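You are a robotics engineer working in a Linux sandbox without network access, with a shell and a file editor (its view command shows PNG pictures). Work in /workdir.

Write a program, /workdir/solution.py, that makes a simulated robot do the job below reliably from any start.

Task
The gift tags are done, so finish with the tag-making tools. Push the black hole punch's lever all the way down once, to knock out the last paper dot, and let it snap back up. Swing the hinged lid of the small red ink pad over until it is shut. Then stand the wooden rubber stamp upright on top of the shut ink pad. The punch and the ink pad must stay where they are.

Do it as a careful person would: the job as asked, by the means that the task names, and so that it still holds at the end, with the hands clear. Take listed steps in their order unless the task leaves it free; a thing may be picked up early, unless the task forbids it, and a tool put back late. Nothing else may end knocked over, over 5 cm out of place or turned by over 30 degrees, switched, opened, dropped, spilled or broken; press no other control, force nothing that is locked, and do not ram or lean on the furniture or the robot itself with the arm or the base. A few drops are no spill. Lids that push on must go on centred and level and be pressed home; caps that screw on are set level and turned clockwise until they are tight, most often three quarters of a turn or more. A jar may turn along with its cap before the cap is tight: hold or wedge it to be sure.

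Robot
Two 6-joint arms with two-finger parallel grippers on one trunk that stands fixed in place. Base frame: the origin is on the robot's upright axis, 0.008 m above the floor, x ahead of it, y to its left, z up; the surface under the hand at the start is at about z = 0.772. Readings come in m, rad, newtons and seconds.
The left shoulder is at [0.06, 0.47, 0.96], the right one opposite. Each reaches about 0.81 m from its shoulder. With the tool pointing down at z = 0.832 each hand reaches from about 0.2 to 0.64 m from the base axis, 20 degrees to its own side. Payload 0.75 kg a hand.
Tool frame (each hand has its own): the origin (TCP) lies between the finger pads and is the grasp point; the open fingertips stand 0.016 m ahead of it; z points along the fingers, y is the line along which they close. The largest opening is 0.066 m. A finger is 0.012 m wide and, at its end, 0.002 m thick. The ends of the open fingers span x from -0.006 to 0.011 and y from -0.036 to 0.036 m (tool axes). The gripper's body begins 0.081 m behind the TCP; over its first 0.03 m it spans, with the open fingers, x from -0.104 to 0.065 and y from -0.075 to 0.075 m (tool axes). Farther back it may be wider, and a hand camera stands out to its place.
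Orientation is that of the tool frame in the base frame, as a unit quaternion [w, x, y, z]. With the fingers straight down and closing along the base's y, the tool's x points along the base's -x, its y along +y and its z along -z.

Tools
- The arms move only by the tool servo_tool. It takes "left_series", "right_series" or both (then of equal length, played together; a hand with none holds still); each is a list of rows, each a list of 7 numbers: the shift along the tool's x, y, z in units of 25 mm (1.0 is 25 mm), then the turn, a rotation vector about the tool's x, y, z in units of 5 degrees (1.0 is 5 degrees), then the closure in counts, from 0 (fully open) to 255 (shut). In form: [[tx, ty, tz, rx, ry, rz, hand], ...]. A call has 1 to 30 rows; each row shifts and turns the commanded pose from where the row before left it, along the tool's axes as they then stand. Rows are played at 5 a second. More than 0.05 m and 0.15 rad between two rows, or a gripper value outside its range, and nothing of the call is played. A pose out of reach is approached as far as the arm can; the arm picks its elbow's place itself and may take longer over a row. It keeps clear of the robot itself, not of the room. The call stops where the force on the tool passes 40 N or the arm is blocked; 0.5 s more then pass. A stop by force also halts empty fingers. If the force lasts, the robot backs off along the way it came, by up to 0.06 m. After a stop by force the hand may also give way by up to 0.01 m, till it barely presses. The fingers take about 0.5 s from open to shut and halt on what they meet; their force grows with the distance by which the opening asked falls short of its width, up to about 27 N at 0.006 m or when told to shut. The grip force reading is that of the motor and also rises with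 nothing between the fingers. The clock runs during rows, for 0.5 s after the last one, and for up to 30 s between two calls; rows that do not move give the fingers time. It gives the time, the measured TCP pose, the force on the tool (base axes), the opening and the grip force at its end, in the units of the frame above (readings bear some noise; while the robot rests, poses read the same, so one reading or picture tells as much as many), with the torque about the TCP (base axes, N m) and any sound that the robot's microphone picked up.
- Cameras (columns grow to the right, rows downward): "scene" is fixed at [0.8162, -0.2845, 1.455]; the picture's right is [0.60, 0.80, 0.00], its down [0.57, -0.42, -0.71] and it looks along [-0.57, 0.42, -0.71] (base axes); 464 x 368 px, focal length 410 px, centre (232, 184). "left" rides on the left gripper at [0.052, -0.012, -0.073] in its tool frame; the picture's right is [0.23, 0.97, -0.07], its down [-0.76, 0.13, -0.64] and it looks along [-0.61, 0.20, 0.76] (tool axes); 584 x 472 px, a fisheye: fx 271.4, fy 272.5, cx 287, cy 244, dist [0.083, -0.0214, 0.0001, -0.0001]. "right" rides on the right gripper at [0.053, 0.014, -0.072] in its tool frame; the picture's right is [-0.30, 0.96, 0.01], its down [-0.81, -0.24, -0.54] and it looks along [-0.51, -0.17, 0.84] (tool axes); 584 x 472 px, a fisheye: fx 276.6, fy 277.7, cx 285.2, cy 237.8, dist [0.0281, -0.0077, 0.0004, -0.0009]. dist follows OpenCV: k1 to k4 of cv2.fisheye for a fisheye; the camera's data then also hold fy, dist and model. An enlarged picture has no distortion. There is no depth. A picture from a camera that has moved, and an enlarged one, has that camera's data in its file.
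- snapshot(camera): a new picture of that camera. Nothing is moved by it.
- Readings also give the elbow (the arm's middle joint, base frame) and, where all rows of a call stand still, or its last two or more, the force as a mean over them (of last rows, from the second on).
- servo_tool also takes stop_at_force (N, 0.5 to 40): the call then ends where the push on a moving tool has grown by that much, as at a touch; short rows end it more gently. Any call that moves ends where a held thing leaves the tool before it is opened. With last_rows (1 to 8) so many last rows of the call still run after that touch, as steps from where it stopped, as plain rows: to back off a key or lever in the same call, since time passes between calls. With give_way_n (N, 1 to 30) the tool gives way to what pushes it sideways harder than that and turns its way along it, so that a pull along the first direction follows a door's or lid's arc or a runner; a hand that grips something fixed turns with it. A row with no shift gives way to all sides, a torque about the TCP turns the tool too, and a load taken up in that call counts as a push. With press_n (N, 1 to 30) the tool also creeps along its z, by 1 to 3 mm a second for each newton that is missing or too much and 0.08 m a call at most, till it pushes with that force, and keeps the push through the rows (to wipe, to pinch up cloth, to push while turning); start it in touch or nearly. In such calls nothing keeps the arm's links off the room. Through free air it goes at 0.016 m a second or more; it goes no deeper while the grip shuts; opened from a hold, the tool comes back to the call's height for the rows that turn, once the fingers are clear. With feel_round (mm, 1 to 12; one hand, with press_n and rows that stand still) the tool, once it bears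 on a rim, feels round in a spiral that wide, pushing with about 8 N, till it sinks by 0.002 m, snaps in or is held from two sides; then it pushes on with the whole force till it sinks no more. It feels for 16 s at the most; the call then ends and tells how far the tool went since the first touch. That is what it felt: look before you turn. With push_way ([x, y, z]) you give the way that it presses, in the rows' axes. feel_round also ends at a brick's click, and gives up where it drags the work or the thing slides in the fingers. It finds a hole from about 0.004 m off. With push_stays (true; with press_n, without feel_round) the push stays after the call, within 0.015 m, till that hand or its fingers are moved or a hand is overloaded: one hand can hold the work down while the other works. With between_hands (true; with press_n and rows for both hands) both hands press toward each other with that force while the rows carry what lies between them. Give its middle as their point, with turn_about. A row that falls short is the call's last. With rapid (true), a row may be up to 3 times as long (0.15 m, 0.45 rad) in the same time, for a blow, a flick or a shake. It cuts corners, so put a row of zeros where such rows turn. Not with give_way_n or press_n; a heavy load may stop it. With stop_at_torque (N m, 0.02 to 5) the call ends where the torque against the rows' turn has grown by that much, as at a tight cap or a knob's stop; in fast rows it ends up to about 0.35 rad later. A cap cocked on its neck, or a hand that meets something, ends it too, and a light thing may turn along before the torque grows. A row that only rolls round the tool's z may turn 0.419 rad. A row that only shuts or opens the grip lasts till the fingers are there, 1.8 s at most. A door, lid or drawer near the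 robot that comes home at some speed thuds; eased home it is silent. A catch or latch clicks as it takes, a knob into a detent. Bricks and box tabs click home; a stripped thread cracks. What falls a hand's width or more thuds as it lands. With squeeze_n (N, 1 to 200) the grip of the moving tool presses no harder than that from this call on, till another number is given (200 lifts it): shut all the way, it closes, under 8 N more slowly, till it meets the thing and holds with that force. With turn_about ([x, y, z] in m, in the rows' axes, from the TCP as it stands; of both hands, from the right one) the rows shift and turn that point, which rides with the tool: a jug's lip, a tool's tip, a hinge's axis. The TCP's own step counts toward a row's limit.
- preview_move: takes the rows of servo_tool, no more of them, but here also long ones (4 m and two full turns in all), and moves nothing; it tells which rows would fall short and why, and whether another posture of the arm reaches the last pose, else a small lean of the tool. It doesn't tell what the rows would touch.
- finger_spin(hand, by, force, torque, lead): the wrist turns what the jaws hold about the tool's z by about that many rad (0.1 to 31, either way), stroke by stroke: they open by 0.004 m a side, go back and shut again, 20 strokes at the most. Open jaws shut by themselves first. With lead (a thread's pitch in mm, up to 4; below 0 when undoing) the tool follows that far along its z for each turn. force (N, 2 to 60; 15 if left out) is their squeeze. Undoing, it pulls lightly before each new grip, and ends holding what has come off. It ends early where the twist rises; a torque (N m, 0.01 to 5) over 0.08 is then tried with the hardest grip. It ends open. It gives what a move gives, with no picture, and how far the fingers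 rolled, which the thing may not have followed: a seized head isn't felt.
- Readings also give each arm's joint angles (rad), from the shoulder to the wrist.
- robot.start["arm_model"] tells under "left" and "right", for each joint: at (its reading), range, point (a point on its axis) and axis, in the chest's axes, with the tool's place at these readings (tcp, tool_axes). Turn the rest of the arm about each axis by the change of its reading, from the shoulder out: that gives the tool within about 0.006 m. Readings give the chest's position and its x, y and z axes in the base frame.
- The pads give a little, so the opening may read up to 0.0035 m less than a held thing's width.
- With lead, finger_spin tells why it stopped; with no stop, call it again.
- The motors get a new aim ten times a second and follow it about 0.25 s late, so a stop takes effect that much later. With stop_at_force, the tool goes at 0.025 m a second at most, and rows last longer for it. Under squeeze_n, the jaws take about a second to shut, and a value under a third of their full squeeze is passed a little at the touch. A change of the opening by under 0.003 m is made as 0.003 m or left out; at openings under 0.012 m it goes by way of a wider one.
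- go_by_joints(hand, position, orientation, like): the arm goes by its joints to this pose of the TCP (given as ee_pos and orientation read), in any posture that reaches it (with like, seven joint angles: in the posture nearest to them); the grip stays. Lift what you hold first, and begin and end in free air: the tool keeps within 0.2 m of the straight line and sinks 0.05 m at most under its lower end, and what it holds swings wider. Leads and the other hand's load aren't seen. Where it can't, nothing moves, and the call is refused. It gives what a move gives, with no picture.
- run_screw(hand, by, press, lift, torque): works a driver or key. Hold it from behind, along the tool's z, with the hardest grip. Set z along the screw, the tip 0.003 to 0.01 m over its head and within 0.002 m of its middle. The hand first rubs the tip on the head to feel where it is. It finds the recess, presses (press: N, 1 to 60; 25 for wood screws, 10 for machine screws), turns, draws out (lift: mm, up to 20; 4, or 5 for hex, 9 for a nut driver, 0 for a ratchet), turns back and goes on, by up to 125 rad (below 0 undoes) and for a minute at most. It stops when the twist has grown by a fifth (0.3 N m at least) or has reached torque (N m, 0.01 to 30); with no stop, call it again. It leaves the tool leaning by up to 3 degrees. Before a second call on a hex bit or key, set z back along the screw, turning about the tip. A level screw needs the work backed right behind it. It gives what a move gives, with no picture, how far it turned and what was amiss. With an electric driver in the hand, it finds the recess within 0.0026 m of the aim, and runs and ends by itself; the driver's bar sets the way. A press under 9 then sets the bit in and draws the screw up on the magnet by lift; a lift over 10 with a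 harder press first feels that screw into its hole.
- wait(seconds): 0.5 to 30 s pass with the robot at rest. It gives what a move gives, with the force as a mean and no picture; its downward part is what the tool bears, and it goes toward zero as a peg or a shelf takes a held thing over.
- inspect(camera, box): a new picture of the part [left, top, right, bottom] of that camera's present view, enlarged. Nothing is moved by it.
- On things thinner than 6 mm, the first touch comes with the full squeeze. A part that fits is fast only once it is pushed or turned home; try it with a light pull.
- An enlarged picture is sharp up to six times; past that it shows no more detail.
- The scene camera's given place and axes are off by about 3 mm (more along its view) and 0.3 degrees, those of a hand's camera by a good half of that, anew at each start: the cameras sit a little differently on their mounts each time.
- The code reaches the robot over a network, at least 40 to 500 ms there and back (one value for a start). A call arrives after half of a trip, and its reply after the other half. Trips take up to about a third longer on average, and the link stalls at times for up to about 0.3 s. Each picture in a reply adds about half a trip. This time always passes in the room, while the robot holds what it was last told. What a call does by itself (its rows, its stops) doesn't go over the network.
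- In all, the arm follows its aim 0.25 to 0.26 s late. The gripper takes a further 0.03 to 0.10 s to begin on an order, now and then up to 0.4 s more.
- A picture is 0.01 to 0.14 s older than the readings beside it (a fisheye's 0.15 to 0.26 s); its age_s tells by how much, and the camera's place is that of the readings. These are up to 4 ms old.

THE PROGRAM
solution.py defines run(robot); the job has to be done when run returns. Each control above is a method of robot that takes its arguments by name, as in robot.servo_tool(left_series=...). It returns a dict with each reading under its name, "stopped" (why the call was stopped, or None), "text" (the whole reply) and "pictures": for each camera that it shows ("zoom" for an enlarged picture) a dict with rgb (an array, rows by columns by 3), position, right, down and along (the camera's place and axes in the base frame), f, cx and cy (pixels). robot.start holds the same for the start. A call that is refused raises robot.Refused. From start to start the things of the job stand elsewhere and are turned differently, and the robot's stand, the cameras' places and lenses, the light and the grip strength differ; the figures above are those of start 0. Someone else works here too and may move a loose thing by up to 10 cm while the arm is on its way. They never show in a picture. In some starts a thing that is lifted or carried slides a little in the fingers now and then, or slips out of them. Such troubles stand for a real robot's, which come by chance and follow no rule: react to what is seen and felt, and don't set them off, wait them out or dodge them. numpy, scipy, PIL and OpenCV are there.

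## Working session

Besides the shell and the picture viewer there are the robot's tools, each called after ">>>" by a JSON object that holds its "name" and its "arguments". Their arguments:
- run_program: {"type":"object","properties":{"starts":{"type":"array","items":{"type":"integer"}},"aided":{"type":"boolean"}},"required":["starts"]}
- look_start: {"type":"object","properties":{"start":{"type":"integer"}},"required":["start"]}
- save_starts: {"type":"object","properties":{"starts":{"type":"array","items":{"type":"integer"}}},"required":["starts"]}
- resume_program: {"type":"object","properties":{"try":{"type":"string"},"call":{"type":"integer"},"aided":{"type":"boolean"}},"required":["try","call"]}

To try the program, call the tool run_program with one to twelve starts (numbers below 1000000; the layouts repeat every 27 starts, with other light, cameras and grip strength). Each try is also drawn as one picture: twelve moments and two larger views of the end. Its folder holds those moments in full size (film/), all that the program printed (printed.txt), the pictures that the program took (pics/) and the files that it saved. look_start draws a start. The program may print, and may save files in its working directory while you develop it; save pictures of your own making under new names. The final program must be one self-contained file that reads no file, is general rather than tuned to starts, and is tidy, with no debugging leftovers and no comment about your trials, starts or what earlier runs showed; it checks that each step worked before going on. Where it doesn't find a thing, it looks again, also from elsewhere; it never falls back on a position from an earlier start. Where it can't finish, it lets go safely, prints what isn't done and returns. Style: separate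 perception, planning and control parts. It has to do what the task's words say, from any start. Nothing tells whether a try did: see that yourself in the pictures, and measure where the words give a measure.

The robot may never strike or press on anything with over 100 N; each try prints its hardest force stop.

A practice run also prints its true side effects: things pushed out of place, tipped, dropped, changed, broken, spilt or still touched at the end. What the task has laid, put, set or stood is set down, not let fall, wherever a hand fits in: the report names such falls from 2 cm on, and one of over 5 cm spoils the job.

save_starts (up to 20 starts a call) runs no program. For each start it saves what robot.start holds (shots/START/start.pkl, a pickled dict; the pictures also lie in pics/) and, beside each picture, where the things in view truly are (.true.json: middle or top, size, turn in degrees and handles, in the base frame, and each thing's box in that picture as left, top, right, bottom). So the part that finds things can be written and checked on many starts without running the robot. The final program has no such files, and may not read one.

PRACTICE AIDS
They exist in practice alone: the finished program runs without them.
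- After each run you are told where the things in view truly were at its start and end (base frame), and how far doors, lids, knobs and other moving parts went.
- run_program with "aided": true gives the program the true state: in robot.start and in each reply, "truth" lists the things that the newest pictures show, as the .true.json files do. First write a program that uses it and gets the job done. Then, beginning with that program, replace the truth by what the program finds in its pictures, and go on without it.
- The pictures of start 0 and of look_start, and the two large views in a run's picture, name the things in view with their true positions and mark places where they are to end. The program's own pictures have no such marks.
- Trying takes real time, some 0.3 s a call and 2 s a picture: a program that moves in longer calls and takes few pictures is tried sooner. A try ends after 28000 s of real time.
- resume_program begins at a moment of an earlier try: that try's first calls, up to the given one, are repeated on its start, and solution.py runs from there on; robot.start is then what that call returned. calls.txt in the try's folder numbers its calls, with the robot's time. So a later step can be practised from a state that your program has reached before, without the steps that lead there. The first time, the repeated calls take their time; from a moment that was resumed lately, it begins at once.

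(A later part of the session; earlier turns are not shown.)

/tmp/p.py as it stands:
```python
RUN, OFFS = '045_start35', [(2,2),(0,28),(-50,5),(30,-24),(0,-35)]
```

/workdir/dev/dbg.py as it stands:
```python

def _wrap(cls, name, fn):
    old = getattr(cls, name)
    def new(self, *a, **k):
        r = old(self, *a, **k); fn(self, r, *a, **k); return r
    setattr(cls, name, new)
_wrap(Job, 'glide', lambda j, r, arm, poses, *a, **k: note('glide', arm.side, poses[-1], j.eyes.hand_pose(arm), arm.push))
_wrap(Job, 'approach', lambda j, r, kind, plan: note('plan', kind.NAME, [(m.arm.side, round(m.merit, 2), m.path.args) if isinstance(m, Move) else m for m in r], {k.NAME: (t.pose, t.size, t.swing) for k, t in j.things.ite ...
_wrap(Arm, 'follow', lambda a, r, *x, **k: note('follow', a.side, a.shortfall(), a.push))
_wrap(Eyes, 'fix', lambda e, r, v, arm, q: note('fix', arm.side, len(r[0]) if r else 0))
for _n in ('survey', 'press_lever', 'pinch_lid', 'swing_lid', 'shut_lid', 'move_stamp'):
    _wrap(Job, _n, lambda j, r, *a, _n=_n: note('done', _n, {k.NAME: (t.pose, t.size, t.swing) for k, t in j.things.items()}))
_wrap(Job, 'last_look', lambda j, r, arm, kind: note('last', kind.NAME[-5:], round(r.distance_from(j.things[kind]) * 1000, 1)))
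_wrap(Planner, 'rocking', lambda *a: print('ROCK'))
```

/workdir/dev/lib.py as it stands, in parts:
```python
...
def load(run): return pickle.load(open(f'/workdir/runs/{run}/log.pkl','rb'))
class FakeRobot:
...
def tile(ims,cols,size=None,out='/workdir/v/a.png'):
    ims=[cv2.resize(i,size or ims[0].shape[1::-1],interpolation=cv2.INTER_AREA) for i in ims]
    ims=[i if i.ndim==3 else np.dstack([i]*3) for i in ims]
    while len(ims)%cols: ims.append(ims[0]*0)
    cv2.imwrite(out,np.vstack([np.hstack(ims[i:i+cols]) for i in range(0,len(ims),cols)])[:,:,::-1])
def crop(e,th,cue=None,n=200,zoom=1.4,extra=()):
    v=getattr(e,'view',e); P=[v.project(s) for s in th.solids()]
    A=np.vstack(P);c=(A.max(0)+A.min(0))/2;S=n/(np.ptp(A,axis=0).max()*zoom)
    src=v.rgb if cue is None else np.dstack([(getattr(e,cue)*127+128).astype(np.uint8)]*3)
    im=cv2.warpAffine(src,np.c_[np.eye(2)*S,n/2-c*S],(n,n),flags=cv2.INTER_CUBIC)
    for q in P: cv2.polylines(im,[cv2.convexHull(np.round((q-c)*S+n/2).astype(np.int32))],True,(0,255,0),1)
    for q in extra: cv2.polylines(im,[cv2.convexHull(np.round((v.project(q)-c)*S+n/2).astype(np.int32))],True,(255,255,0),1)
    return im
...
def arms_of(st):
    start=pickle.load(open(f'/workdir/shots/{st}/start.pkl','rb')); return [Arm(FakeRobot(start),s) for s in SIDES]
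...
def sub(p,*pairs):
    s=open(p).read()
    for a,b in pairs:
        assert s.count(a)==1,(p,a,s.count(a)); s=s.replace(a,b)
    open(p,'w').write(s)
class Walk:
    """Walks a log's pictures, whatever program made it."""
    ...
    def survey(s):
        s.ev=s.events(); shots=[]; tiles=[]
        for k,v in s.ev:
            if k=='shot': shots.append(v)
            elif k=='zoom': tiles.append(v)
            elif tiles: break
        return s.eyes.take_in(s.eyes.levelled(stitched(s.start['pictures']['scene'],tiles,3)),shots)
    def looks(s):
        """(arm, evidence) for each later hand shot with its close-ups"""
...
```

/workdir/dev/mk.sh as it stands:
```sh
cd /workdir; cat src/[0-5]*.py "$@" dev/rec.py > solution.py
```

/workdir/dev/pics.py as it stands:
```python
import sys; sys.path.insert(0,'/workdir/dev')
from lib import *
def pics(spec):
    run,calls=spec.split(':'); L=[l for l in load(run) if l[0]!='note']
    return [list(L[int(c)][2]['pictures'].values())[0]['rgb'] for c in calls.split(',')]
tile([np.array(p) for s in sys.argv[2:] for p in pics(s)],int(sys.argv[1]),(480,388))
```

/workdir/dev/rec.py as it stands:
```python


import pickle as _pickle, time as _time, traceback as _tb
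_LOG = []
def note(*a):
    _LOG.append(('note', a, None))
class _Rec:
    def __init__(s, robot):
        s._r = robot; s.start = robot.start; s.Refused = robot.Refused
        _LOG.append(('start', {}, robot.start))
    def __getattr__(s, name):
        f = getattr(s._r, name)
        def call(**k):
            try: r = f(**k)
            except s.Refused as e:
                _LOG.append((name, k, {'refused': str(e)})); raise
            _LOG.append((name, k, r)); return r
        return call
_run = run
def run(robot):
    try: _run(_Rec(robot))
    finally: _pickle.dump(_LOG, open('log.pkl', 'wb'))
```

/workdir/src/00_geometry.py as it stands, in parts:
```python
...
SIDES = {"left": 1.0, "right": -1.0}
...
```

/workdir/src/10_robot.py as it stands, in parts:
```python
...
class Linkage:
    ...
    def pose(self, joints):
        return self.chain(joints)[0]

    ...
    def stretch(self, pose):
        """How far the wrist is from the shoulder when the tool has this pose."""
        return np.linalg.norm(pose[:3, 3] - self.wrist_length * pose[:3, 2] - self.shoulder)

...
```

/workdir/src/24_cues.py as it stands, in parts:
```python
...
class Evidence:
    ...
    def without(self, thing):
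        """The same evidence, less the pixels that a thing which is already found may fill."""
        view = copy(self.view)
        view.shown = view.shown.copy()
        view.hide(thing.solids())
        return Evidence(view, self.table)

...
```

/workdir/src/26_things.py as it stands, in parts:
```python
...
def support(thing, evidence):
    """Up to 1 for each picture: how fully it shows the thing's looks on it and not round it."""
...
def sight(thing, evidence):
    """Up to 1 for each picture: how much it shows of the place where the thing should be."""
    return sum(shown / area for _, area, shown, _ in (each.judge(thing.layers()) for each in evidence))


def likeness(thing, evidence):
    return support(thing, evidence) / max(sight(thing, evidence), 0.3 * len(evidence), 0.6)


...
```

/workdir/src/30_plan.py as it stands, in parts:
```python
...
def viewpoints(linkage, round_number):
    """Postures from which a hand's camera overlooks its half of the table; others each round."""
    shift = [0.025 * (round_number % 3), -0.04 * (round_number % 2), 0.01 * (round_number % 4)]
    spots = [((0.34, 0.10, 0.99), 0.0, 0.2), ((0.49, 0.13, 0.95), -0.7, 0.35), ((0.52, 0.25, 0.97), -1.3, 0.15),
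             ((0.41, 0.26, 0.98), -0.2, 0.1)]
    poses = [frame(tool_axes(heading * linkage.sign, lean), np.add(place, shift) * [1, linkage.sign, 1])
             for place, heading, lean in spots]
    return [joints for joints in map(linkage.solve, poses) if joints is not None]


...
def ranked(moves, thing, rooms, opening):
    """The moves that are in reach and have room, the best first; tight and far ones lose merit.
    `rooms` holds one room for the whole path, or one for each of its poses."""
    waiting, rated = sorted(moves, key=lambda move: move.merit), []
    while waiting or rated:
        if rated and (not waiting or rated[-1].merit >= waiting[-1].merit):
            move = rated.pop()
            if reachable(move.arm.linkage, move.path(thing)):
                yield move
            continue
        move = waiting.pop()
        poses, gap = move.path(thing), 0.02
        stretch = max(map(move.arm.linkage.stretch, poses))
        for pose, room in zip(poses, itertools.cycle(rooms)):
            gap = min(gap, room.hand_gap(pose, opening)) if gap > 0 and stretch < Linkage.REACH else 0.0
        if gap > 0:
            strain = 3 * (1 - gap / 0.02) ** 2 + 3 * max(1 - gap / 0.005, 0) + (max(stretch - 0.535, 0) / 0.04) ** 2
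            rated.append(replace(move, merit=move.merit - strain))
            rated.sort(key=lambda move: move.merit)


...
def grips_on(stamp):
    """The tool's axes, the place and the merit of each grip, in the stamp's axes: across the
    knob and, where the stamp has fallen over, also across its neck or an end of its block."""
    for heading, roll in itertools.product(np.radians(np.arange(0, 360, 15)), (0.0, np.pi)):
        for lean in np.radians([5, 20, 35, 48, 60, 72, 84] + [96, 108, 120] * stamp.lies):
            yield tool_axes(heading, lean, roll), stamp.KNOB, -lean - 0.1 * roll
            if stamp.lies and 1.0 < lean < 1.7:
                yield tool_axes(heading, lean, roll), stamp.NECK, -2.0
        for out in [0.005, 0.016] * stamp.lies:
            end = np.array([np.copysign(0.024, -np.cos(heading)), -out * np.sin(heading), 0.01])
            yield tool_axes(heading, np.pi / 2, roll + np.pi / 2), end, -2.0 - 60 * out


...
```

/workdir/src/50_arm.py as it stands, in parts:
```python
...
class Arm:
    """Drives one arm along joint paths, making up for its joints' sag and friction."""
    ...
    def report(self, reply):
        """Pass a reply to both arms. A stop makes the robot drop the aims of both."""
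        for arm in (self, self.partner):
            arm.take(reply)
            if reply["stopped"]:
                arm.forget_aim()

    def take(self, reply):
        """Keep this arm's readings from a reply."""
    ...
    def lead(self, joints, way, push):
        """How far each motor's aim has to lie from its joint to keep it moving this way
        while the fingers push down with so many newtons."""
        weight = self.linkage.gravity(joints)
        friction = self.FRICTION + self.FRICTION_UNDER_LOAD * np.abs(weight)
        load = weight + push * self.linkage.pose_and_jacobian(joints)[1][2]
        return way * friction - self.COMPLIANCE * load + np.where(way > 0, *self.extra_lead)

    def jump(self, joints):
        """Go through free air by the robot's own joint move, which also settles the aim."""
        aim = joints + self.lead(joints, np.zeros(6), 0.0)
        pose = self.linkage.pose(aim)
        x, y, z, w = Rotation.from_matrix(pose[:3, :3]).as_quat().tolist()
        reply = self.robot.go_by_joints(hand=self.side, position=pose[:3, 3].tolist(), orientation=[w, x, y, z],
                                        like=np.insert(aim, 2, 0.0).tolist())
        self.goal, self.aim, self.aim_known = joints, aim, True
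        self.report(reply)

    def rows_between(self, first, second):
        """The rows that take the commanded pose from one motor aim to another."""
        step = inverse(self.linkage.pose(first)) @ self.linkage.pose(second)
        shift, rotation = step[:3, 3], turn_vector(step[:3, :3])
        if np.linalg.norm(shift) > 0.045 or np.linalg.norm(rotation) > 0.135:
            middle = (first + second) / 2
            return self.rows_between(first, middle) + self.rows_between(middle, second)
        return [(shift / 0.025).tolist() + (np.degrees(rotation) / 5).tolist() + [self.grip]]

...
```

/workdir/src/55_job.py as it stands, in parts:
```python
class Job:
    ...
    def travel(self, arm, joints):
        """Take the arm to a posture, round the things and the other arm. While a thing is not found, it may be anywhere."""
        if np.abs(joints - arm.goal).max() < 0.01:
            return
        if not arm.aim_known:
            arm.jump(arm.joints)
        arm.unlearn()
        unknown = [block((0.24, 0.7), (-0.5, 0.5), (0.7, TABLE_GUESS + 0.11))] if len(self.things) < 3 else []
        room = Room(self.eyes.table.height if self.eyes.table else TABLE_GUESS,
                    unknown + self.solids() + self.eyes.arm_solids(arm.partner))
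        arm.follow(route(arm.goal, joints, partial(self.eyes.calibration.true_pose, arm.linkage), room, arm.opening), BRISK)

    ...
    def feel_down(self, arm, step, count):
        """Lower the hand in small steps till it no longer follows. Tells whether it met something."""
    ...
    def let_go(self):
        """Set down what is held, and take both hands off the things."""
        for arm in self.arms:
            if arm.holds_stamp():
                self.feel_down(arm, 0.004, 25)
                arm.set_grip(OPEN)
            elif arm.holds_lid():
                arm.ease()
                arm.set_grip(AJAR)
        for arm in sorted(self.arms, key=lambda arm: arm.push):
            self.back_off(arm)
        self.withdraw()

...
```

```bash
cd /workdir && export OMP_NUM_THREADS=1 OPENBLAS_NUM_THREADS=1 && python - <<'E'
import sys; sys.path.insert(0,'dev')
from lib import sub
sub('src/30_plan.py',('''        for out in [0.005, 0.016] * stamp.lies:
            end = np.array([np.copysign(0.024, -np.cos(heading)), -out * np.sin(heading), 0.01])
''','''        for along, out in itertools.product((0.024, -0.024), [0.005, 0.016] * stamp.lies):
            end = np.array([along, -out * np.sin(heading), 0.01])
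'''))
E
python dev/an36.py 049_start35 048_start35 047_start35 2>&1 | tail -12; bash dev/mk.sh dev/dbg.py dev/x_drop.py /tmp/p.py
```

```text
049_start35 ('left', np.float64(-8.915802576468863), array([0.35, 0.  , 0.78]), array([ 0., -1.,  0.])) 1.295349359512329
048_start35 ('left', np.float64(-4.315053411727712), array([ 0.33, -0.01,  0.78]), array([ 0.71, -0.71,  0.  ])) 1.3592181205749512
047_start35 ('left', np.float64(-7.400652448723034), array([0.45, 0.01, 0.79]), array([-0., -0.,  1.])) 0.2507665157318115
```

>>> {"name": "resume_program", "arguments": {"try": "045_start35", "call": 132, "aided": true}}

```text
start 35: the program ran to its end; ended at 1257 s after 429 calls; force stops 2, the hardest at 40 N; side effects: none; picture: runs/050_start35/film.png
truly, at the start (base frame, m): hole punch lever middle [0.477, 0.149, 0.828], turned to -0.0 degrees (shut 0.0, open 16.0); ink pad lid middle [0.412, -0.032, 0.783], turned to -0.0 degrees (shut 0.0, open 180.0); rubber stamp middle [0.474, -0.156, 0.812], turned -162.0 degrees; red ink pad middle [0.451, 0.008, 0.781], turned 136.0 degrees; hole punch middle [0.486, 0.146, 0.791], turned -108.0 degrees; fox card middle [0.573, -0.203, 0.773], turned -22.0 degrees; paper hat cutout middle [0.601, -0.102, 0.773], turned 157.0 degrees; greeting card middle [0.626, 0.166, 0.773], turned -38.0 degrees; foam tape roll middle [0.63, -0.008, 0.777], turned -93.0 degrees; frosted paper sprig middle [0.626, -0.167, 0.773], turned 42.0 degrees; plywood sledge shape middle [0.638, -0.076, 0.775], turned 66.0 degrees; paper poinsettia middle [0.642, -0.073, 0.773], turned 59.0 degrees; paper baubles cutout middle [0.652, -0.112, 0.774], turned -134.0 degrees; paper deer cutout middle [0.648, -0.187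, 0.774], turned 20.0 degrees; paper poinsettia middle [0.659, -0.059, 0.773], turned -18.0 degrees; paper snowball cutout middle [0.671, -0.101, 0.773], turned 8.0 degrees
truly, at the end (base frame, m): hole punch lever middle [0.477, 0.149, 0.828], turned to -0.0 degrees (shut 0.0, open 16.0); ink pad lid middle [0.458, 0.016, 0.788], turned to 180.0 degrees (shut 0.0, open 180.0); rubber stamp middle [0.462, 0.017, 0.829], turned -56.0 degrees; red ink pad middle [0.459, 0.017, 0.781], turned 140.0 degrees; hole punch middle [0.487, 0.146, 0.791], turned -108.0 degrees; fox card middle [0.573, -0.203, 0.773], turned -22.0 degrees
truly, parts that move: hole punch lever turns from 0 (shut) to 16 (open) degrees: -0 at the start, -0 to -0 on the way, -0 at the end; ink pad lid turns from 0 (shut) to 180 (open) degrees: -0 at the start, -0 to 180 on the way, 180 at the end
true [ 474. -156.  812.] pad [452.   9.] [452.  13.] 3.14 | [-1.  4. -5.] t0
Trouble: DROP.
true [453.   7. 829.] pad [452.   9.] [451.  14.] 3.08 | [-0.  5. -3.] t0
=> None
Trouble: DROP.
true [519.  66. 788.] pad [451.   9.] [445.  12.] 3.11 | [-0.  5. -4.] t90
Trouble: the left arm was stopped: stopped in row 8 (left hand): the force on the tool passed its limit at 40 N (the readings are from after the stop); the commanded pose is now the measured one.
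Trouble in letting go: the left arm was stopped: stopped in row 3 (left hand): the force on the tool passed its limit at 40 N (the readings are from after the stop); the commanded pose is now the measured one.
true [552.  13. 788.] pad [451.   9.] [451.  13.] 3.14 | [-1.  4. -4.] t90
=> None
Trouble: DROP.
true [402.  44. 821.] pad [454.   7.] [451.  14.] 3.12 | [-1.  5. -4.] t25
=> None
Trouble: DROP.
true [415. -82. 788.] pad [456.  11.] [450.  14.] 3.1 | [-1.  5. -4.] t90
=> None
Trouble: DROP.
true [387. -80. 788.] pad [459.  17.] [459.  22.] 3.14 | [-1.  6. -4.] t90
=> None
```

```bash
cd /workdir && export OMP_NUM_THREADS=1 OPENBLAS_NUM_THREADS=1 && cat dev/tl.py | head -30; python - <<'E'
import sys; sys.path.insert(0,'dev')
from lib import *
L=[l for l in load('050_start35') if l[0]!='note']
print([i for i,l in enumerate(L) if l[2].get('stopped')])
E
```

```text
import sys; sys.path.insert(0,'/workdir/dev')
from lib import *
def timeline(run,a=0,b=9999):
    L=load(run); i=0
    for k,l in enumerate(L):
        if l[0]=='note':
            if a<=i<=b+1:
                n=l[1]
                if n[0]=='follow': print(f'   short {n[2]*1000} push {n[3]:.0f}',end='')
                elif n[0]=='fix': print(f'   fix {n[2]}',end='')
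                elif n[0]=='done': print(f'\n== {n[1]}',end='')
                elif n[0]=='plan': print(f'\n== plan {n[1]}',[m[:2] for m in n[2] if isinstance(m,tuple)],end='')
                elif n[0]!='glide': print('  ',n,end='')
            continue
        if a<=i<=b and l[0]!='start':
            r=l[2]
            if 'refused' in r: print(f'\n{i} {l[0]} REFUSED {r["refused"]}',end='')
            elif l[0] in('servo_tool','go_by_joints'):
                s=l[1].get('hand') or [x[:-7] for x in l[1] if x.endswith('series')][0]
                f=np.array(r.get(s+'_mean force',r[s+'_force']))
                snd=[x for x in r['text'].split('\n') if 'heard' in x]
                print(f'\n{i} t{r["t"]:.0f} {s[0]} n{len(l[1].get(s+"_series",[]))} z{r[s+"_ee_pos"][2]*1000:.1f} F{np.round(f).astype(int)} w{r[s+"_grip_width"]*1000:.0f}',r['stopped'] or '',*snd,end='')
            else: print(f'\n{i} {l[0]} {l[1].get("camera")}',end='')
        i+=1
    print()
if __name__=='__main__': timeline(sys.argv[1],*map(int,sys.argv[2:]))
[129, 133]
```

```bash
cd /workdir && export OMP_NUM_THREADS=1 OPENBLAS_NUM_THREADS=1 && python dev/tl.py 050_start35 106 136 | cut -c1-130; python dev/pics.py 2 050_start35:121,122,126,127 2>&1 | tail -2
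```

```text
106 inspect scene
107 inspect scene
108 inspect scene
109 inspect scene   fix 622   fix 323   fix 322   fix 320   fix 731   fix 322   fix 428   fix 448
== survey
110 snapshot scene
111 t559 l n30 z869.8 F[-23  20   0] w66 
112 t560 l n1 z869.8 F[-23  20   0] w66    short [ 1.81 -0.14  0.59] push 0
113 snapshot left
114 inspect scene   fix 405
115 inspect scene
116 t571 l n30 z861.2 F[-5  5  3] w66 
117 t574 l n12 z861.9 F[ 4 -3  4] w66    short [ 1.53 -0.35  3.04] push 0
118 snapshot left
119 inspect scene   fix 255
120 inspect scene
== plan rubber stamp [('left', np.float64(-5.22))]
121 t579 l n3 z858.9 F[ 4 -3  4] w46 
122 t581 l n7 z835.5 F[-22  23   1] w46    short [1.42 0.48 0.07] push 0
123 snapshot left
124 inspect scene   fix 173   ('last', 'stamp', np.float64(0.1))
125 t584 l n7 z806.0 F[-26  26   3] w46    short [1.15 0.83 0.12] push 0
126 snapshot left
127 inspect scene   fix 81   ('last', 'stamp', np.float64(0.2))
128 t586 l n3 z806.4 F[-16  16   3] w20 
129 t589 l n30 z842.3 F[-23  22  -1] w20 stopped in row 8 (left hand): the force on the tool passed its limit at 40 N (the reading
130 t591 l n5 z844.0 F[0 0 2] w20    short [-1.7  1.  -5.7] push 0
131 t592 l n5 z844.6 F[1 0 3] w20    short [ -2.7   1.8 -10.3] push 0
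132 t594 l n3 z844.6 F[-3  4  2] w66 
133 t595 l n11 z855.1 F[-26  25  -1] w66 stopped in row 3 (left hand): the force on the tool passed its limit at 40 N (the reading
134 t596 l n0 z853.6 F[ 14 -15   0] w66 
135 t602 l n23 z1039.0 F[ 10 -10   4] w66    short [0.8  0.6  0.99] push 0
136 t605 l n14 z1020.8 F[-11  21  -8] w66    short [-0.3 -0.5 -0.8] push 0
            ~~~~~~~~~~~~~~~~~~~~~~~~~~~~~~~~~~~~~~~^^^
IndexError: list index out of range
```

```bash
cd /workdir && export OMP_NUM_THREADS=1 OPENBLAS_NUM_THREADS=1 && cat > dev/an38.py <<'E'
import sys; sys.path.insert(0,'/workdir/dev')
from lib import *
import os
D=[]
for r in sorted(os.listdir('/workdir/runs')):
    if r[:3]<'027' or not os.path.exists(f'/workdir/runs/{r}/log.pkl'): continue
    L=load(r)
    if 'arm_model' not in L[0][2]: continue
    arms={s:Arm(FakeRobot(L[0][2]),s) for s in SIDES}; m=0
    for k,l in enumerate(L):
        if l[0]=='servo_tool' and 'refused' not in l[2]:
            s=[x[:-7] for x in l[1]][0]; a=arms[s]; a.take(l[2])
            D.append((a.linkage.stretch(a.read_pose),a.joints[2],np.linalg.norm(a.force[:2]),abs(a.force[2]))); m=max(m,D[-1][0])
    if m>0.572: print(r[4:],round(m,3),end='; ')
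D=np.array(D); print()
for lo in np.arange(0.52,0.61,0.01):
    d=D[(D[:,0]>=lo)&(D[:,0]<lo+0.01)&(D[:,3]<10)]
    if len(d): print(round(lo,2),len(d),d[:,1].mean().round(2),np.percentile(d[:,2],[50,90,100]).round())
E
python dev/an38.py
```

```text
start15 0.574; start17 0.573; start24 0.576; start3 0.573; start41 0.575; start24 0.575; start107 0.592; start26 0.592; start31 0.573; start40 0.587; start1001 0.573; start20502 0.573; start470004 0.584; start765432 0.572; start98765 0.593; start1001 0.588; start17 0.591; start8 0.575; start1028 0.574; start134 0.589; start5555 0.573; start67 0.584; start77777 0.583; start134 0.588; start0 0.584; start11 0.574; start22 0.583; start6 0.584; start134 0.592; start22 0.573; start35 0.573; start35 0.583; start35 0.584; start35 0.583; start35 0.583; start35 0.589; 
0.52 191 1.24 [16. 22. 26.]
0.53 428 1.17 [17. 24. 27.]
0.54 381 1.1 [20. 25. 32.]
0.55 271 1.02 [22. 26. 33.]
0.56 61 0.93 [19. 27. 29.]
0.57 146 0.85 [23. 30. 35.]
0.58 100 0.72 [15. 31. 39.]
0.59 16 0.63 [26. 31. 32.]
```

```bash
cd /workdir && export OMP_NUM_THREADS=1 OPENBLAS_NUM_THREADS=1 && cat > dev/an39.py <<'E'
import sys; sys.path.insert(0,'/workdir/dev')
from lib import *
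import os
a=arms_of(0)[0]
for n in range(6): print(n,[round(float(a.linkage.stretch(a.linkage.pose(q))),3) for q in viewpoints(a.linkage,n)])
for r in sorted(os.listdir('/workdir/runs')):
    if r[:3] not in sys.argv[1:]: continue
    L=load(r); arms={s:Arm(FakeRobot(L[0][2]),s) for s in SIDES}; m=f=0; out=[]
    for k,l in enumerate(L):
        if l[0]=='servo_tool' and 'refused' not in l[2]:
            s=[x[:-7] for x in l[1]][0]; a=arms[s]; a.take(l[2]); m=max(m,a.linkage.stretch(a.read_pose)); f=max(f,np.linalg.norm(a.force))
        if l[0]=='note' and l[1][0]=='done': out.append('%s %d/%d'%(l[1][1][:3],m*1000-500,f)); m=f=0
    print(r[9:],*out)
E
python dev/an39.py 031 034 041 045
```

```text
0 [0.496, 0.512, 0.533, 0.447]
1 [0.542, 0.557, 0.573, 0.489]
2 [0.531, 0.556, 0.584, 0.494]
3 [0.54, 0.547, 0.561, 0.481]
4 [0.508, 0.53, 0.554, 0.466]
5 [0.555, 0.575, 0.508]
1001 sur 33/17 pre 39/35 pin 48/24 swi -17/20 shu 72/26 mov 19/20
20502 sur 31/21 pre -4/37 pin 48/26 swi 66/24 shu 72/32 mov 48/27
333333 sur 32/20 pre 1/37 pin 36/20 swi 44/24 shu 71/27 mov 53/25
470004 sur 33/21 pre -8/31 pin 83/31 swi 55/28 shu 73/28 mov 32/22
765432 sur 32/23 pre -4/37 pin 49/29 swi 70/26 shu 72/31 mov 52/29
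98765 sur 32/20 pre 57/32 pin 92/28 swi 78/26 shu 72/26 mov 41/22
1001 sur 33/19
17 sur 33/22 mov 43/25
24 sur 33/19
3 sur 33/22
41 sur 32/22 mov -7/17
8 sur 32/24
1028 sur 32/20 pre 39/39 pin 44/20 swi -19/19 shu 73/22 mov 21/19
134 sur 32/20 pre 57/36 pin 75/29 swi 88/28 shu 73/26 mov 42/22
51 sur 33/21 pre 24/35 pin 46/27 swi 0/22 shu 71/21 mov 33/21
5555 sur 32/23 pre 16/30 pin 29/24 swi 53/26 shu 73/30 mov 30/24
67 sur 32/22 pre 24/30 pin 84/29 swi 45/24 shu 74/28 mov 42/25
77777 sur 33/20 pre -13/30 pin 83/36 swi 56/21 shu 73/26 mov 46/26
134 sur 33/17 pre 55/30 pin 91/30 swi 83/26 shu 73/27 mov 43/23
22 sur 33/24 pre 21/35 pin 44/19 swi -21/19 shu 72/26 mov 26/18
35 sur 32/24 pre 35/30 pin 39/26 swi 37/27 shu 73/29 mov 10/22
```

```bash
cd /workdir && export OMP_NUM_THREADS=1 OPENBLAS_NUM_THREADS=1 && python - <<'E'
import sys; sys.path.insert(0,'dev')
from lib import sub
sub('src/30_plan.py',("shift = [0.025 * (round_number % 3), -0.04 * (round_number % 2), 0.01 * (round_number % 4)]","shift = [-0.015 * (round_number % 3), -0.04 * (round_number % 2), 0.01 * (round_number % 4)]"),
 ("(max(stretch - 0.535, 0) / 0.04) ** 2","(max(stretch - 0.53, 0) / 0.04) ** 3"))
s=open('src/50_arm.py').read()
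a=s.index('    def jump'); b=s.index('    def rows_between')
s=s[:a]+'''    def regain_aim(self):
        """At the start and after a stop, let the robot's own joint move settle the motors' aim."""
        if self.aim_known:
            return
        aim = self.joints + self.lead(self.joints, np.zeros(6), 0.0)
        pose = self.linkage.pose(aim)
        x, y, z, w = Rotation.from_matrix(pose[:3, :3]).as_quat().tolist()
        reply = self.robot.go_by_joints(hand=self.side, position=pose[:3, 3].tolist(), orientation=[w, x, y, z],
                                        like=np.insert(aim, 2, 0.0).tolist())
        self.goal, self.aim, self.aim_known = self.joints, aim, True
        self.report(reply)

'''+s[b:]
open('src/50_arm.py','w').write(s)
sub('src/55_job.py',("        if not arm.aim_known:\n            arm.jump(arm.joints)\n","        arm.regain_aim()\n"),
 ("                self.feel_down(arm, 0.004, 25)\n","                arm.regain_aim()\n                self.feel_down(arm, 0.004, 25)\n"))
E
cat dev/an30.py; grep -n "jump" src/*.py
```

```text
import sys; sys.path.insert(0,'/workdir/dev')
from lib import *
from multiprocessing import Pool
class Tb: 
    def __init__(s,z): s.height=z
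def one(st):
    z,T=true_things(st); arms=arms_of(st); P=Planner(arms,T,Tb(z)); o=f'{st:2d}'; t=time.time()
    lift,hold,rel=P.lid(True,0.35) or P.lid(False,0.35); a=lift.path.args
    return o+' %s rel%d m%4.1f e%3.0f,%.0f sk%3.0f ln%.0f h%4.1f %4.0f %.0f %4.0f %2.0fs'%(lift.arm.side[0],rel,lift.merit,*a[0][:2]*1000,*np.degrees(a[2:4]),hold.merit,*np.degrees(wrapped(np.array(hold.path.args))),time.time()-t)
if __name__=='__main__':
    R=Pool(2).map(one,range(27),1)
    for i in range(0,27,2): print(' | '.join(R[i:i+2]))
```

```bash
cd /workdir && bash dev/mk.sh dev/dbg.py && python -c "import solution" && df -h /workdir | tail -1
```

```text
/dev/vda        252G  9.2G   73G  12% /
```

>>> {"name": "run_program", "arguments": {"starts": [108,109,110,111,112,113,114,115,117]}}

```text
start 108: the program ran to its end; ended at 356 s after 164 calls; force stops 0; side effects: none; picture: runs/051_start108/film.png
truly, at the start (base frame, m): hole punch lever middle [0.469, 0.212, 0.826], turned to -0.0 degrees (shut 0.0, open 16.0); ink pad lid middle [0.375, 0.037, 0.783], turned to -0.0 degrees (shut 0.0, open 180.0); rubber stamp middle [0.566, -0.07, 0.811], turned 119.0 degrees; red ink pad middle [0.423, 0.008, 0.78], turned 58.0 degrees; hole punch middle [0.478, 0.216, 0.79], turned -63.0 degrees
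truly, at the end (base frame, m): hole punch lever middle [0.469, 0.212, 0.826], turned to -0.0 degrees (shut 0.0, open 16.0); ink pad lid middle [0.423, 0.009, 0.787], turned to 180.0 degrees (shut 0.0, open 180.0); rubber stamp middle [0.425, 0.008, 0.828], turned 59.0 degrees; red ink pad middle [0.425, 0.008, 0.78], turned 59.0 degrees; hole punch middle [0.478, 0.217, 0.79], turned -63.0 degrees; clear wrapper middle [0.646, -0.399, 0.777], its own corners [[0.612, -0.396, 0.772], [0.62, -0.42, 0.772], [0.679, -0.395, 0.772], [0.674, -0.381, 0.773]], 72% lying open
truly, parts that move: hole punch lever turns from 0 (shut) to 16 (open) degrees: -0 at the start, -0 to 16 on the way, -0 at the end; ink pad lid turns from 0 (shut) to 180 (open) degrees: -0 at the start, -0 to 180 on the way, 180 at the end
Done: the punch was pressed once, and the stamp stands on the shut ink pad.

start 109: the program ran to its end; ended at 385 s after 163 calls; force stops 0; side effects: none; picture: runs/051_start109/film.png
truly, at the start (base frame, m): hole punch lever middle [0.425, 0.182, 0.84], turned to -0.0 degrees (shut 0.0, open 16.0); ink pad lid middle [0.417, -0.065, 0.793], turned to -0.0 degrees (shut 0.0, open 180.0); rubber stamp middle [0.345, -0.027, 0.821], turned 75.0 degrees; red ink pad middle [0.441, -0.116, 0.79], turned 26.0 degrees; hole punch middle [0.43, 0.191, 0.801], turned -32.0 degrees; fox card middle [0.556, -0.071, 0.783], turned -78.0 degrees; frosted paper sprig middle [0.603, -0.094, 0.783], turned 46.0 degrees; paper hat cutout middle [0.578, -0.026, 0.783], turned 61.0 degrees; paper deer cutout middle [0.626, -0.112, 0.783], turned 24.0 degrees; foam tape roll middle [0.596, 0.065, 0.787], turned -89.0 degrees; paper baubles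 cutout middle [0.625, -0.037, 0.784], turned -130.0 degrees; greeting card middle [0.573, 0.228, 0.783], turned -89.0 degrees; plywood sledge shape middle [0.609, -0.002, 0.785], turned 71.0 degrees; paper poinsettia middle [0.612, 0.001, 0.783], turned 64.0 degrees; paper leaf middle [0.652, -0.067, 0.783], turned -34.0 degrees; paper poinsettia middle [0.628, 0.017, 0.783], turned -14.0 degrees
truly, at the end (base frame, m): hole punch lever middle [0.425, 0.182, 0.84], turned to -0.0 degrees (shut 0.0, open 16.0); ink pad lid middle [0.445, -0.117, 0.798], turned to 180.0 degrees (shut 0.0, open 180.0); rubber stamp middle [0.443, -0.116, 0.839], turned 26.0 degrees; red ink pad middle [0.445, -0.119, 0.79], turned 26.0 degrees; hole punch middle [0.43, 0.191, 0.801], turned -32.0 degrees; greeting card middle [0.574, 0.228, 0.783], turned -89.0 degrees; clear wrapper middle [0.591, -0.423, 0.788], its own corners [[0.557, -0.42, 0.783], [0.565, -0.444, 0.783], [0.624, -0.42, 0.783], [0.619, -0.405, 0.783]], 72% lying open; patterned paper sheet middle [0.591, 0.41, 0.783], its own corners [[0.53, 0.479, 0.783], [0.523, 0.349, 0.783], [0.652, 0.342, 0.783], [0.659, 0.472, 0.783]], 100% lying open
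truly, parts that move: hole punch lever turns from 0 (shut) to 16 (open) degrees: -0 at the start, -0 to 16 on the way, -0 at the end; ink pad lid turns from 0 (shut) to 180 (open) degrees: -0 at the start, -0 to 180 on the way, 180 at the end
Done: the punch was pressed once, and the stamp stands on the shut ink pad.

start 110: the program ran to its end; ended at 332 s after 157 calls; force stops 0; side effects: none; picture: runs/051_start110/film.png
truly, at the start (base frame, m): hole punch lever middle [0.503, 0.187, 0.829], turned to -0.0 degrees (shut 0.0, open 16.0); ink pad lid middle [0.284, 0.037, 0.784], turned to -0.0 degrees (shut 0.0, open 180.0); rubber stamp middle [0.57, -0.218, 0.813], turned -174.0 degrees; red ink pad middle [0.332, 0.008, 0.782], turned 59.0 degrees; hole punch middle [0.512, 0.189, 0.792], turned -79.0 degrees; fox card middle [0.582, -0.156, 0.774], turned 152.0 degrees; paper hat cutout middle [0.613, -0.036, 0.775], turned 82.0 degrees; frosted paper sprig middle [0.645, -0.12, 0.774], turned 41.0 degrees; paper deer cutout middle [0.666, -0.141, 0.775], turned 19.0 degrees; plywood sledge shape middle [0.659, -0.03, 0.776], turned 65.0 degrees; paper poinsettia middle [0.662, -0.027, 0.774], turned 58.0 degrees; paper baubles cutout middle [0.672, -0.066, 0.775], turned -135.0 degrees; foam tape roll middle [0.653, 0.038, 0.779], turned -95.0 degrees; greeting card middle [0.648, 0.207, 0.774], turned -91.0 degrees; paper poinsettia middle [0.68, -0.013, 0.775], turned -19.0 degrees; paper snowball cutout middle [0.691, -0.055, 0.774], turned 7.0 degrees
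truly, at the end (base frame, m): hole punch lever middle [0.503, 0.187, 0.829], turned to -0.0 degrees (shut 0.0, open 16.0); ink pad lid middle [0.333, 0.01, 0.789], turned to 180.0 degrees (shut 0.0, open 180.0); rubber stamp middle [0.333, 0.009, 0.83], turned -121.0 degrees; red ink pad middle [0.335, 0.009, 0.782], turned 59.0 degrees; hole punch middle [0.513, 0.189, 0.792], turned -79.0 degrees; fox card middle [0.582, -0.156, 0.774], turned 152.0 degrees
truly, parts that move: hole punch lever turns from 0 (shut) to 16 (open) degrees: -0 at the start, -0 to 16 on the way, -0 at the end; ink pad lid turns from 0 (shut) to 180 (open) degrees: -0 at the start, -0 to 180 on the way, 180 at the end
Done: the punch was pressed once, and the stamp stands on the shut ink pad.

start 111: the program ran to its end; ended at 387 s after 160 calls; force stops 0; side effects: none; picture: runs/051_start111/film.png
truly, at the start (base frame, m): hole punch lever middle [0.507, 0.183, 0.846], turned to -0.0 degrees (shut 0.0, open 16.0); ink pad lid middle [0.458, 0.105, 0.799], turned to -0.0 degrees (shut 0.0, open 180.0); rubber stamp middle [0.458, -0.244, 0.827], turned -143.0 degrees; red ink pad middle [0.434, 0.054, 0.796], turned -25.0 degrees; fox card middle [0.559, -0.132, 0.789], turned -179.0 degrees; paper hat cutout middle [0.621, -0.055, 0.789], turned 144.0 degrees; hole punch middle [0.517, 0.18, 0.807], turned -105.0 degrees; frosted paper sprig middle [0.649, -0.128, 0.788], turned 40.0 degrees; plywood sledge shape middle [0.665, -0.038, 0.791], turned 64.0 degrees; paper poinsettia middle [0.668, -0.035, 0.788], turned 57.0 degrees; paper baubles cutout middle [0.677, -0.074, 0.79], turned -137.0 degrees; paper deer cutout middle [0.67, -0.149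, 0.789], turned 17.0 degrees; foam tape roll middle [0.66, 0.03, 0.793], turned -96.0 degrees; paper poinsettia middle [0.687, -0.021, 0.789], turned -20.0 degrees; paper snowball cutout middle [0.697, -0.064, 0.789], turned 6.0 degrees; paper poinsettia middle [0.699, -0.044, 0.789], turned -7.0 degrees
truly, at the end (base frame, m): hole punch lever middle [0.507, 0.183, 0.846], turned to -0.0 degrees (shut 0.0, open 16.0); ink pad lid middle [0.432, 0.052, 0.803], turned to 180.0 degrees (shut 0.0, open 180.0); rubber stamp middle [0.432, 0.051, 0.845], turned 155.0 degrees; red ink pad middle [0.432, 0.051, 0.796], turned -24.0 degrees; hole punch middle [0.517, 0.18, 0.807], turned -105.0 degrees; fox card middle [0.559, -0.132, 0.789], turned -179.0 degrees; clear wrapper middle [0.598, -0.454, 0.794], its own corners [[0.564, -0.446, 0.788], [0.569, -0.471, 0.788], [0.63, -0.454, 0.788], [0.628, -0.439, 0.789]], 72% lying open
truly, parts that move: hole punch lever turns from 0 (shut) to 16 (open) degrees: -0 at the start, -0 to 16 on the way, -0 at the end; ink pad lid turns from 0 (shut) to 180 (open) degrees: -0 at the start, -0 to 180 on the way, 180 at the end
Done: the punch was pressed once, and the stamp stands on the shut ink pad.

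start 112: the program ran to its end; ended at 319 s after 158 calls; force stops 0; side effects: none; picture: runs/051_start112/film.png
truly, at the start (base frame, m): hole punch lever middle [0.435, 0.173, 0.843], turned to -0.0 degrees (shut 0.0, open 16.0); ink pad lid middle [0.414, 0.057, 0.799], turned to -0.0 degrees (shut 0.0, open 180.0); rubber stamp middle [0.414, -0.282, 0.827], turned -38.0 degrees; red ink pad middle [0.386, 0.009, 0.796], turned -30.0 degrees; hole punch middle [0.444, 0.167, 0.806], turned -123.0 degrees; fox card middle [0.56, -0.141, 0.789], turned -22.0 degrees; paper hat cutout middle [0.572, -0.067, 0.789], turned 91.0 degrees; frosted paper sprig middle [0.603, -0.14, 0.788], turned 42.0 degrees; greeting card middle [0.605, 0.181, 0.788], turned -110.0 degrees; paper deer cutout middle [0.625, -0.159, 0.789], turned 20.0 degrees; foam tape roll middle [0.607, 0.019, 0.793], turned -93.0 degrees; plywood sledge shape middle [0.616, -0.049, 0.79], turned 66.0 degrees; paper baubles cutout middle [0.629, -0.084, 0.789], turned -134.0 degrees; paper poinsettia middle [0.619, -0.046, 0.788], turned 59.0 degrees; paper snowball cutout middle [0.648, -0.074, 0.788], turned 8.0 degrees; paper poinsettia middle [0.636, -0.031, 0.789], turned -18.0 degrees
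truly, at the end (base frame, m): hole punch lever middle [0.435, 0.173, 0.843], turned to -0.0 degrees (shut 0.0, open 16.0); ink pad lid middle [0.387, 0.008, 0.803], turned to 180.0 degrees (shut 0.0, open 180.0); rubber stamp middle [0.386, 0.005, 0.844], turned -29.0 degrees; red ink pad middle [0.387, 0.006, 0.796], turned -28.0 degrees; hole punch middle [0.444, 0.167, 0.806], turned -123.0 degrees; clear wrapper middle [0.568, -0.467, 0.793], its own corners [[0.534, -0.461, 0.788], [0.54, -0.486, 0.788], [0.601, -0.466, 0.788], [0.597, -0.451, 0.788]], 72% lying open; fox card middle [0.56, -0.141, 0.789], turned -22.0 degrees; greeting card middle [0.605, 0.181, 0.788], turned -110.0 degrees
truly, parts that move: hole punch lever turns from 0 (shut) to 16 (open) degrees: -0 at the start, -0 to 16 on the way, -0 at the end; ink pad lid turns from 0 (shut) to 180 (open) degrees: -0 at the start, -0 to 180 on the way, 180 at the end
Done: the punch was pressed once, and the stamp stands on the shut ink pad.

start 113: the program ran to its end; ended at 727 s after 300 calls; force stops 0; side effects: none; picture: runs/051_start113/film.png
truly, at the start (base frame, m): hole punch lever middle [0.43, 0.212, 0.831], turned to -0.0 degrees (shut 0.0, open 16.0); ink pad lid middle [0.402, 0.104, 0.786], turned to -0.0 degrees (shut 0.0, open 180.0); rubber stamp middle [0.456, -0.187, 0.814], turned -178.0 degrees; red ink pad middle [0.35, 0.083, 0.783], turned -69.0 degrees; hole punch middle [0.44, 0.216, 0.793], turned -70.0 degrees; fox card middle [0.557, -0.043, 0.776], turned 90.0 degrees; greeting card middle [0.577, 0.26, 0.775], turned -90.0 degrees; paper hat cutout middle [0.574, -0.003, 0.776], turned 114.0 degrees; foam tape roll middle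 [0.6, 0.089, 0.78], turned -88.0 degrees; frosted paper sprig middle [0.611, -0.069, 0.775], turned 48.0 degrees; plywood sledge shape middle [0.615, 0.022, 0.778], turned 72.0 degrees; paper poinsettia middle [0.617, 0.025, 0.775], turned 65.0 degrees; paper baubles cutout middle [0.631, -0.012, 0.777], turned -128.0 degrees; paper deer cutout middle [0.635, -0.087, 0.776], turned 26.0 degrees; paper poinsettia middle [0.634, 0.041, 0.776], turned -12.0 degrees; paper snowball cutout middle [0.649, 0.0, 0.776], turned 14.0 degrees
truly, at the end (base frame, m): hole punch lever middle [0.43, 0.213, 0.831], turned to -0.0 degrees (shut 0.0, open 16.0); ink pad lid middle [0.352, 0.083, 0.79], turned to 180.0 degrees (shut 0.0, open 180.0); rubber stamp middle [0.456, -0.187, 0.814], turned -178.0 degrees; red ink pad middle [0.351, 0.083, 0.783], turned -66.0 degrees; hole punch middle [0.439, 0.216, 0.793], turned -71.0 degrees; greeting card middle [0.577, 0.26, 0.775], turned -90.0 degrees; patterned paper sheet middle [0.588, 0.434, 0.776], its own corners [[0.525, 0.501, 0.776], [0.521, 0.371, 0.775], [0.651, 0.367, 0.775], [0.655, 0.497, 0.775]], 100% lying open; clear wrapper middle [0.606, -0.399, 0.781], its own corners [[0.572, -0.396, 0.775], [0.58, -0.42, 0.775], [0.639, -0.395, 0.775], [0.634, -0.381, 0.776]], 72% lying open
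truly, parts that move: hole punch lever turns from 0 (shut) to 16 (open) degrees: -0 at the start, -0 to 16 on the way, -0 at the end; ink pad lid turns from 0 (shut) to 180 (open) degrees: -0 at the start, -0 to 180 on the way, 180 at the end
Trouble: the ink pad is no longer where it was.
Trouble: the ink pad is no longer where it was.
Trouble: the ink pad is no longer where it was.
Trouble: the ink pad is no longer where it was.
Trouble: the ink pad is no longer where it was.
Trouble: the ink pad is no longer where it was.
Not done: standing the stamp on the ink pad.

start 114: the program ran to its end; ended at 375 s after 164 calls; force stops 0; side effects: none; picture: runs/051_start114/film.png
truly, at the start (base frame, m): hole punch lever middle [0.43, 0.233, 0.844], turned to -0.0 degrees (shut 0.0, open 16.0); ink pad lid middle [0.316, -0.053, 0.8], turned to -0.0 degrees (shut 0.0, open 180.0); rubber stamp middle [0.396, -0.231, 0.828], turned 47.0 degrees; red ink pad middle [0.355, -0.094, 0.797], turned 44.0 degrees; hole punch middle [0.439, 0.236, 0.807], turned -72.0 degrees; fox card middle [0.543, -0.037, 0.79], turned -36.0 degrees; paper hat cutout middle [0.57, -0.008, 0.79], turned 135.0 degrees; foam tape roll middle [0.595, 0.084, 0.794], turned -92.0 degrees; plywood sledge shape middle [0.605, 0.016, 0.791], turned 68.0 degrees; paper poinsettia middle [0.608, 0.019, 0.789], turned 61.0 degrees; paper baubles cutout middle [0.619, -0.019, 0.79], turned -132.0 degrees; frosted paper sprig middle [0.595, -0.075, 0.789], turned 44.0 degrees; paper poinsettia middle [0.625, 0.034, 0.79], turned -16.0 degrees
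truly, at the end (base frame, m): hole punch lever middle [0.43, 0.233, 0.844], turned to -0.0 degrees (shut 0.0, open 16.0); ink pad lid middle [0.355, -0.093, 0.804], turned to 180.0 degrees (shut 0.0, open 180.0); rubber stamp middle [0.357, -0.095, 0.845], turned 44.0 degrees; red ink pad middle [0.356, -0.094, 0.797], turned 43.0 degrees; hole punch middle [0.439, 0.236, 0.807], turned -72.0 degrees; clear wrapper middle [0.568, -0.404, 0.794], its own corners [[0.534, -0.399, 0.789], [0.541, -0.423, 0.789], [0.601, -0.402, 0.789], [0.597, -0.387, 0.79]], 72% lying open; paste spatula middle [0.654, -0.484, 0.796], turned -148.0 degrees; fine paintbrush middle [0.631, -0.427, 0.792], turned 21.0 degrees; greeting card middle [0.594, 0.252, 0.789], turned -82.0 degrees; small sorting dish middle [0.598, -0.666, 0.802], turned -92.0 degrees; patterned paper sheet middle [0.606, 0.429, 0.789], its own corners [[0.548, 0.5, 0.789], [0.535, 0.371, 0.789], [0.664, 0.358, 0.789], [0.677, 0.487, 0.789]], 100% lying open
truly, parts that move: hole punch lever turns from 0 (shut) to 16 (open) degrees: -0 at the start, -0 to 16 on the way, -0 at the end; ink pad lid turns from 0 (shut) to 180 (open) degrees: -0 at the start, -0 to 180 on the way, 180 at the end
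Done: the punch was pressed once, and the stamp stands on the shut ink pad.

start 115: the program ran to its end; ended at 332 s after 160 calls; force stops 0; side effects: none; picture: runs/051_start115/film.png
truly, at the start (base frame, m): hole punch lever middle [0.532, 0.161, 0.826], turned to -0.0 degrees (shut 0.0, open 16.0); ink pad lid middle [0.357, -0.046, 0.781], turned to -0.0 degrees (shut 0.0, open 180.0); rubber stamp middle [0.597, -0.197, 0.81], turned -49.0 degrees; red ink pad middle [0.407, -0.072, 0.779], turned 63.0 degrees; fox card middle [0.634, -0.158, 0.771], turned -61.0 degrees; frosted paper sprig middle [0.676, -0.171, 0.771], turned 40.0 degrees; paper hat cutout middle [0.645, -0.093, 0.772], turned 90.0 degrees; hole punch middle [0.536, 0.152, 0.789], turned -155.0 degrees; paper deer cutout middle [0.697, -0.192, 0.772], turned 18.0 degrees; paper baubles cutout middle [0.704, -0.117, 0.772], turned -136.0 degrees; plywood sledge shape middle [0.692, -0.081, 0.773], turned 64.0 degrees; paper poinsettia middle [0.695, -0.078, 0.771], turned 57.0 degrees; paper leaf middle [0.727, -0.15, 0.771], turned -41.0 degrees; paper leaf middle [0.731, -0.135, 0.771], turned -88.0 degrees; paper snowball cutout middle [0.723, -0.107, 0.771], turned 6.0 degrees; paper leaf sprig middle [0.759, -0.187, 0.771], turned -74.0 degrees
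truly, at the end (base frame, m): hole punch lever middle [0.532, 0.161, 0.826], turned to -0.0 degrees (shut 0.0, open 16.0); ink pad lid middle [0.409, -0.069, 0.786], turned to 180.0 degrees (shut 0.0, open 180.0); rubber stamp middle [0.409, -0.07, 0.827], turned -116.0 degrees; red ink pad middle [0.41, -0.07, 0.779], turned 63.0 degrees; hole punch middle [0.536, 0.152, 0.789], turned -154.0 degrees
truly, parts that move: hole punch lever turns from 0 (shut) to 16 (open) degrees: -0 at the start, -0 to 16 on the way, -0 at the end; ink pad lid turns from 0 (shut) to 180 (open) degrees: -0 at the start, -0 to 180 on the way, 180 at the end
Done: the punch was pressed once, and the stamp stands on the shut ink pad.

start 117: the program ran to its end; ended at 401 s after 162 calls; force stops 0; side effects: none; picture: runs/051_start117/film.png
truly, at the start (base frame, m): hole punch lever middle [0.424, 0.156, 0.843], turned to -0.0 degrees (shut 0.0, open 16.0); ink pad lid middle [0.46, 0.021, 0.796], turned to -0.0 degrees (shut 0.0, open 180.0); rubber stamp middle [0.344, -0.276, 0.825], turned 22.0 degrees; red ink pad middle [0.47, -0.035, 0.794], turned 10.0 degrees; hole punch middle [0.43, 0.148, 0.805], turned -145.0 degrees; greeting card middle [0.59, 0.167, 0.786], turned -91.0 degrees; foam tape roll middle [0.602, 0.003, 0.79], turned -91.0 degrees; fox card middle [0.549, -0.203, 0.786], turned -75.0 degrees; paper hat cutout middle [0.566, -0.081, 0.787], turned 47.0 degrees; paper poinsettia middle [0.616, -0.061, 0.786], turned 62.0 degrees; plywood sledge shape middle [0.613, -0.064, 0.788], turned 69.0 degrees; paper poinsettia middle [0.633, -0.046, 0.786], turned -15.0 degrees; frosted paper sprig middle [0.605, -0.156, 0.786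], turned 45.0 degrees; patterned paper sheet middle [0.606, 0.348, 0.786], its own corners [[0.547, 0.418, 0.786], [0.536, 0.289, 0.786], [0.666, 0.278, 0.786], [0.677, 0.408, 0.786]], 100% lying open; paper baubles cutout middle [0.628, -0.1, 0.787], turned -131.0 degrees; paper deer cutout middle [0.627, -0.174, 0.787], turned 23.0 degrees
truly, at the end (base frame, m): hole punch lever middle [0.424, 0.156, 0.843], turned to -0.0 degrees (shut 0.0, open 16.0); ink pad lid middle [0.474, -0.033, 0.801], turned to 180.0 degrees (shut 0.0, open 180.0); rubber stamp middle [0.475, -0.035, 0.842], turned 13.0 degrees; red ink pad middle [0.475, -0.035, 0.794], turned 11.0 degrees; hole punch middle [0.43, 0.147, 0.805], turned -145.0 degrees; fox card middle [0.549, -0.203, 0.786], turned -75.0 degrees; patterned paper sheet middle [0.606, 0.348, 0.786], its own corners [[0.547, 0.418, 0.786], [0.536, 0.289, 0.786], [0.666, 0.278, 0.786], [0.677, 0.408, 0.786]], 100% lying open; greeting card middle [0.59, 0.167, 0.786], turned -91.0 degrees
truly, parts that move: hole punch lever turns from 0 (shut) to 16 (open) degrees: -0 at the start, -0 to 16 on the way, -0 at the end; ink pad lid turns from 0 (shut) to 180 (open) degrees: -0 at the start, -0 to 180 on the way, 180 at the end
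Done: the punch was pressed once, and the stamp stands on the shut ink pad.
```

```bash
cd /workdir && export OMP_NUM_THREADS=1 OPENBLAS_NUM_THREADS=1 && cat > dev/an40.py <<'E'
import sys; sys.path.insert(0,'/workdir/dev')
from lib import *
w=Walk(sys.argv[1]); w.survey(); ims=[]
for arm,ev in w.looks():
    d=[n for n in w.notes if n[0]=='done']
    if len(ev)==3 and any(n[1]=='shut_lid' for n in d):
        th={k:k(*d[-1][2][k.NAME]) for k in (Punch,Stamp,Pad)}; wide=[ev[0],ev[2]]; pad=th[Pad]
        m=[e.without(th[Punch]).without(th[Stamp]) for e in wide]
        print(w.i,pad.place*1000,[(round(support(pad,[e]),2),round(sight(pad,[e]),2)) for e in wide+m],round(likeness(pad,wide),2),round(likeness(pad,m),2))
        if not ims: ims=[crop(e,pad,c,240,2.2) for e in m for c in (None,'black','cover')]
        else: break
tile(ims,3)
E
python dev/an40.py 051_start113
```

```text
149 [347.38  88.25 769.45] [(np.float64(0.0), 1.0), (np.float64(0.0), 0.0), (np.float64(0.0), 1.0), (np.float64(0.0), 0.0)] 0.0 0.0
179 [347.25  88.   769.45] [(np.float64(0.0), 1.0), (np.float64(0.0), 0.0), (np.float64(0.0), 1.0), (np.float64(0.0), 0.0)] 0.0 0.0
```

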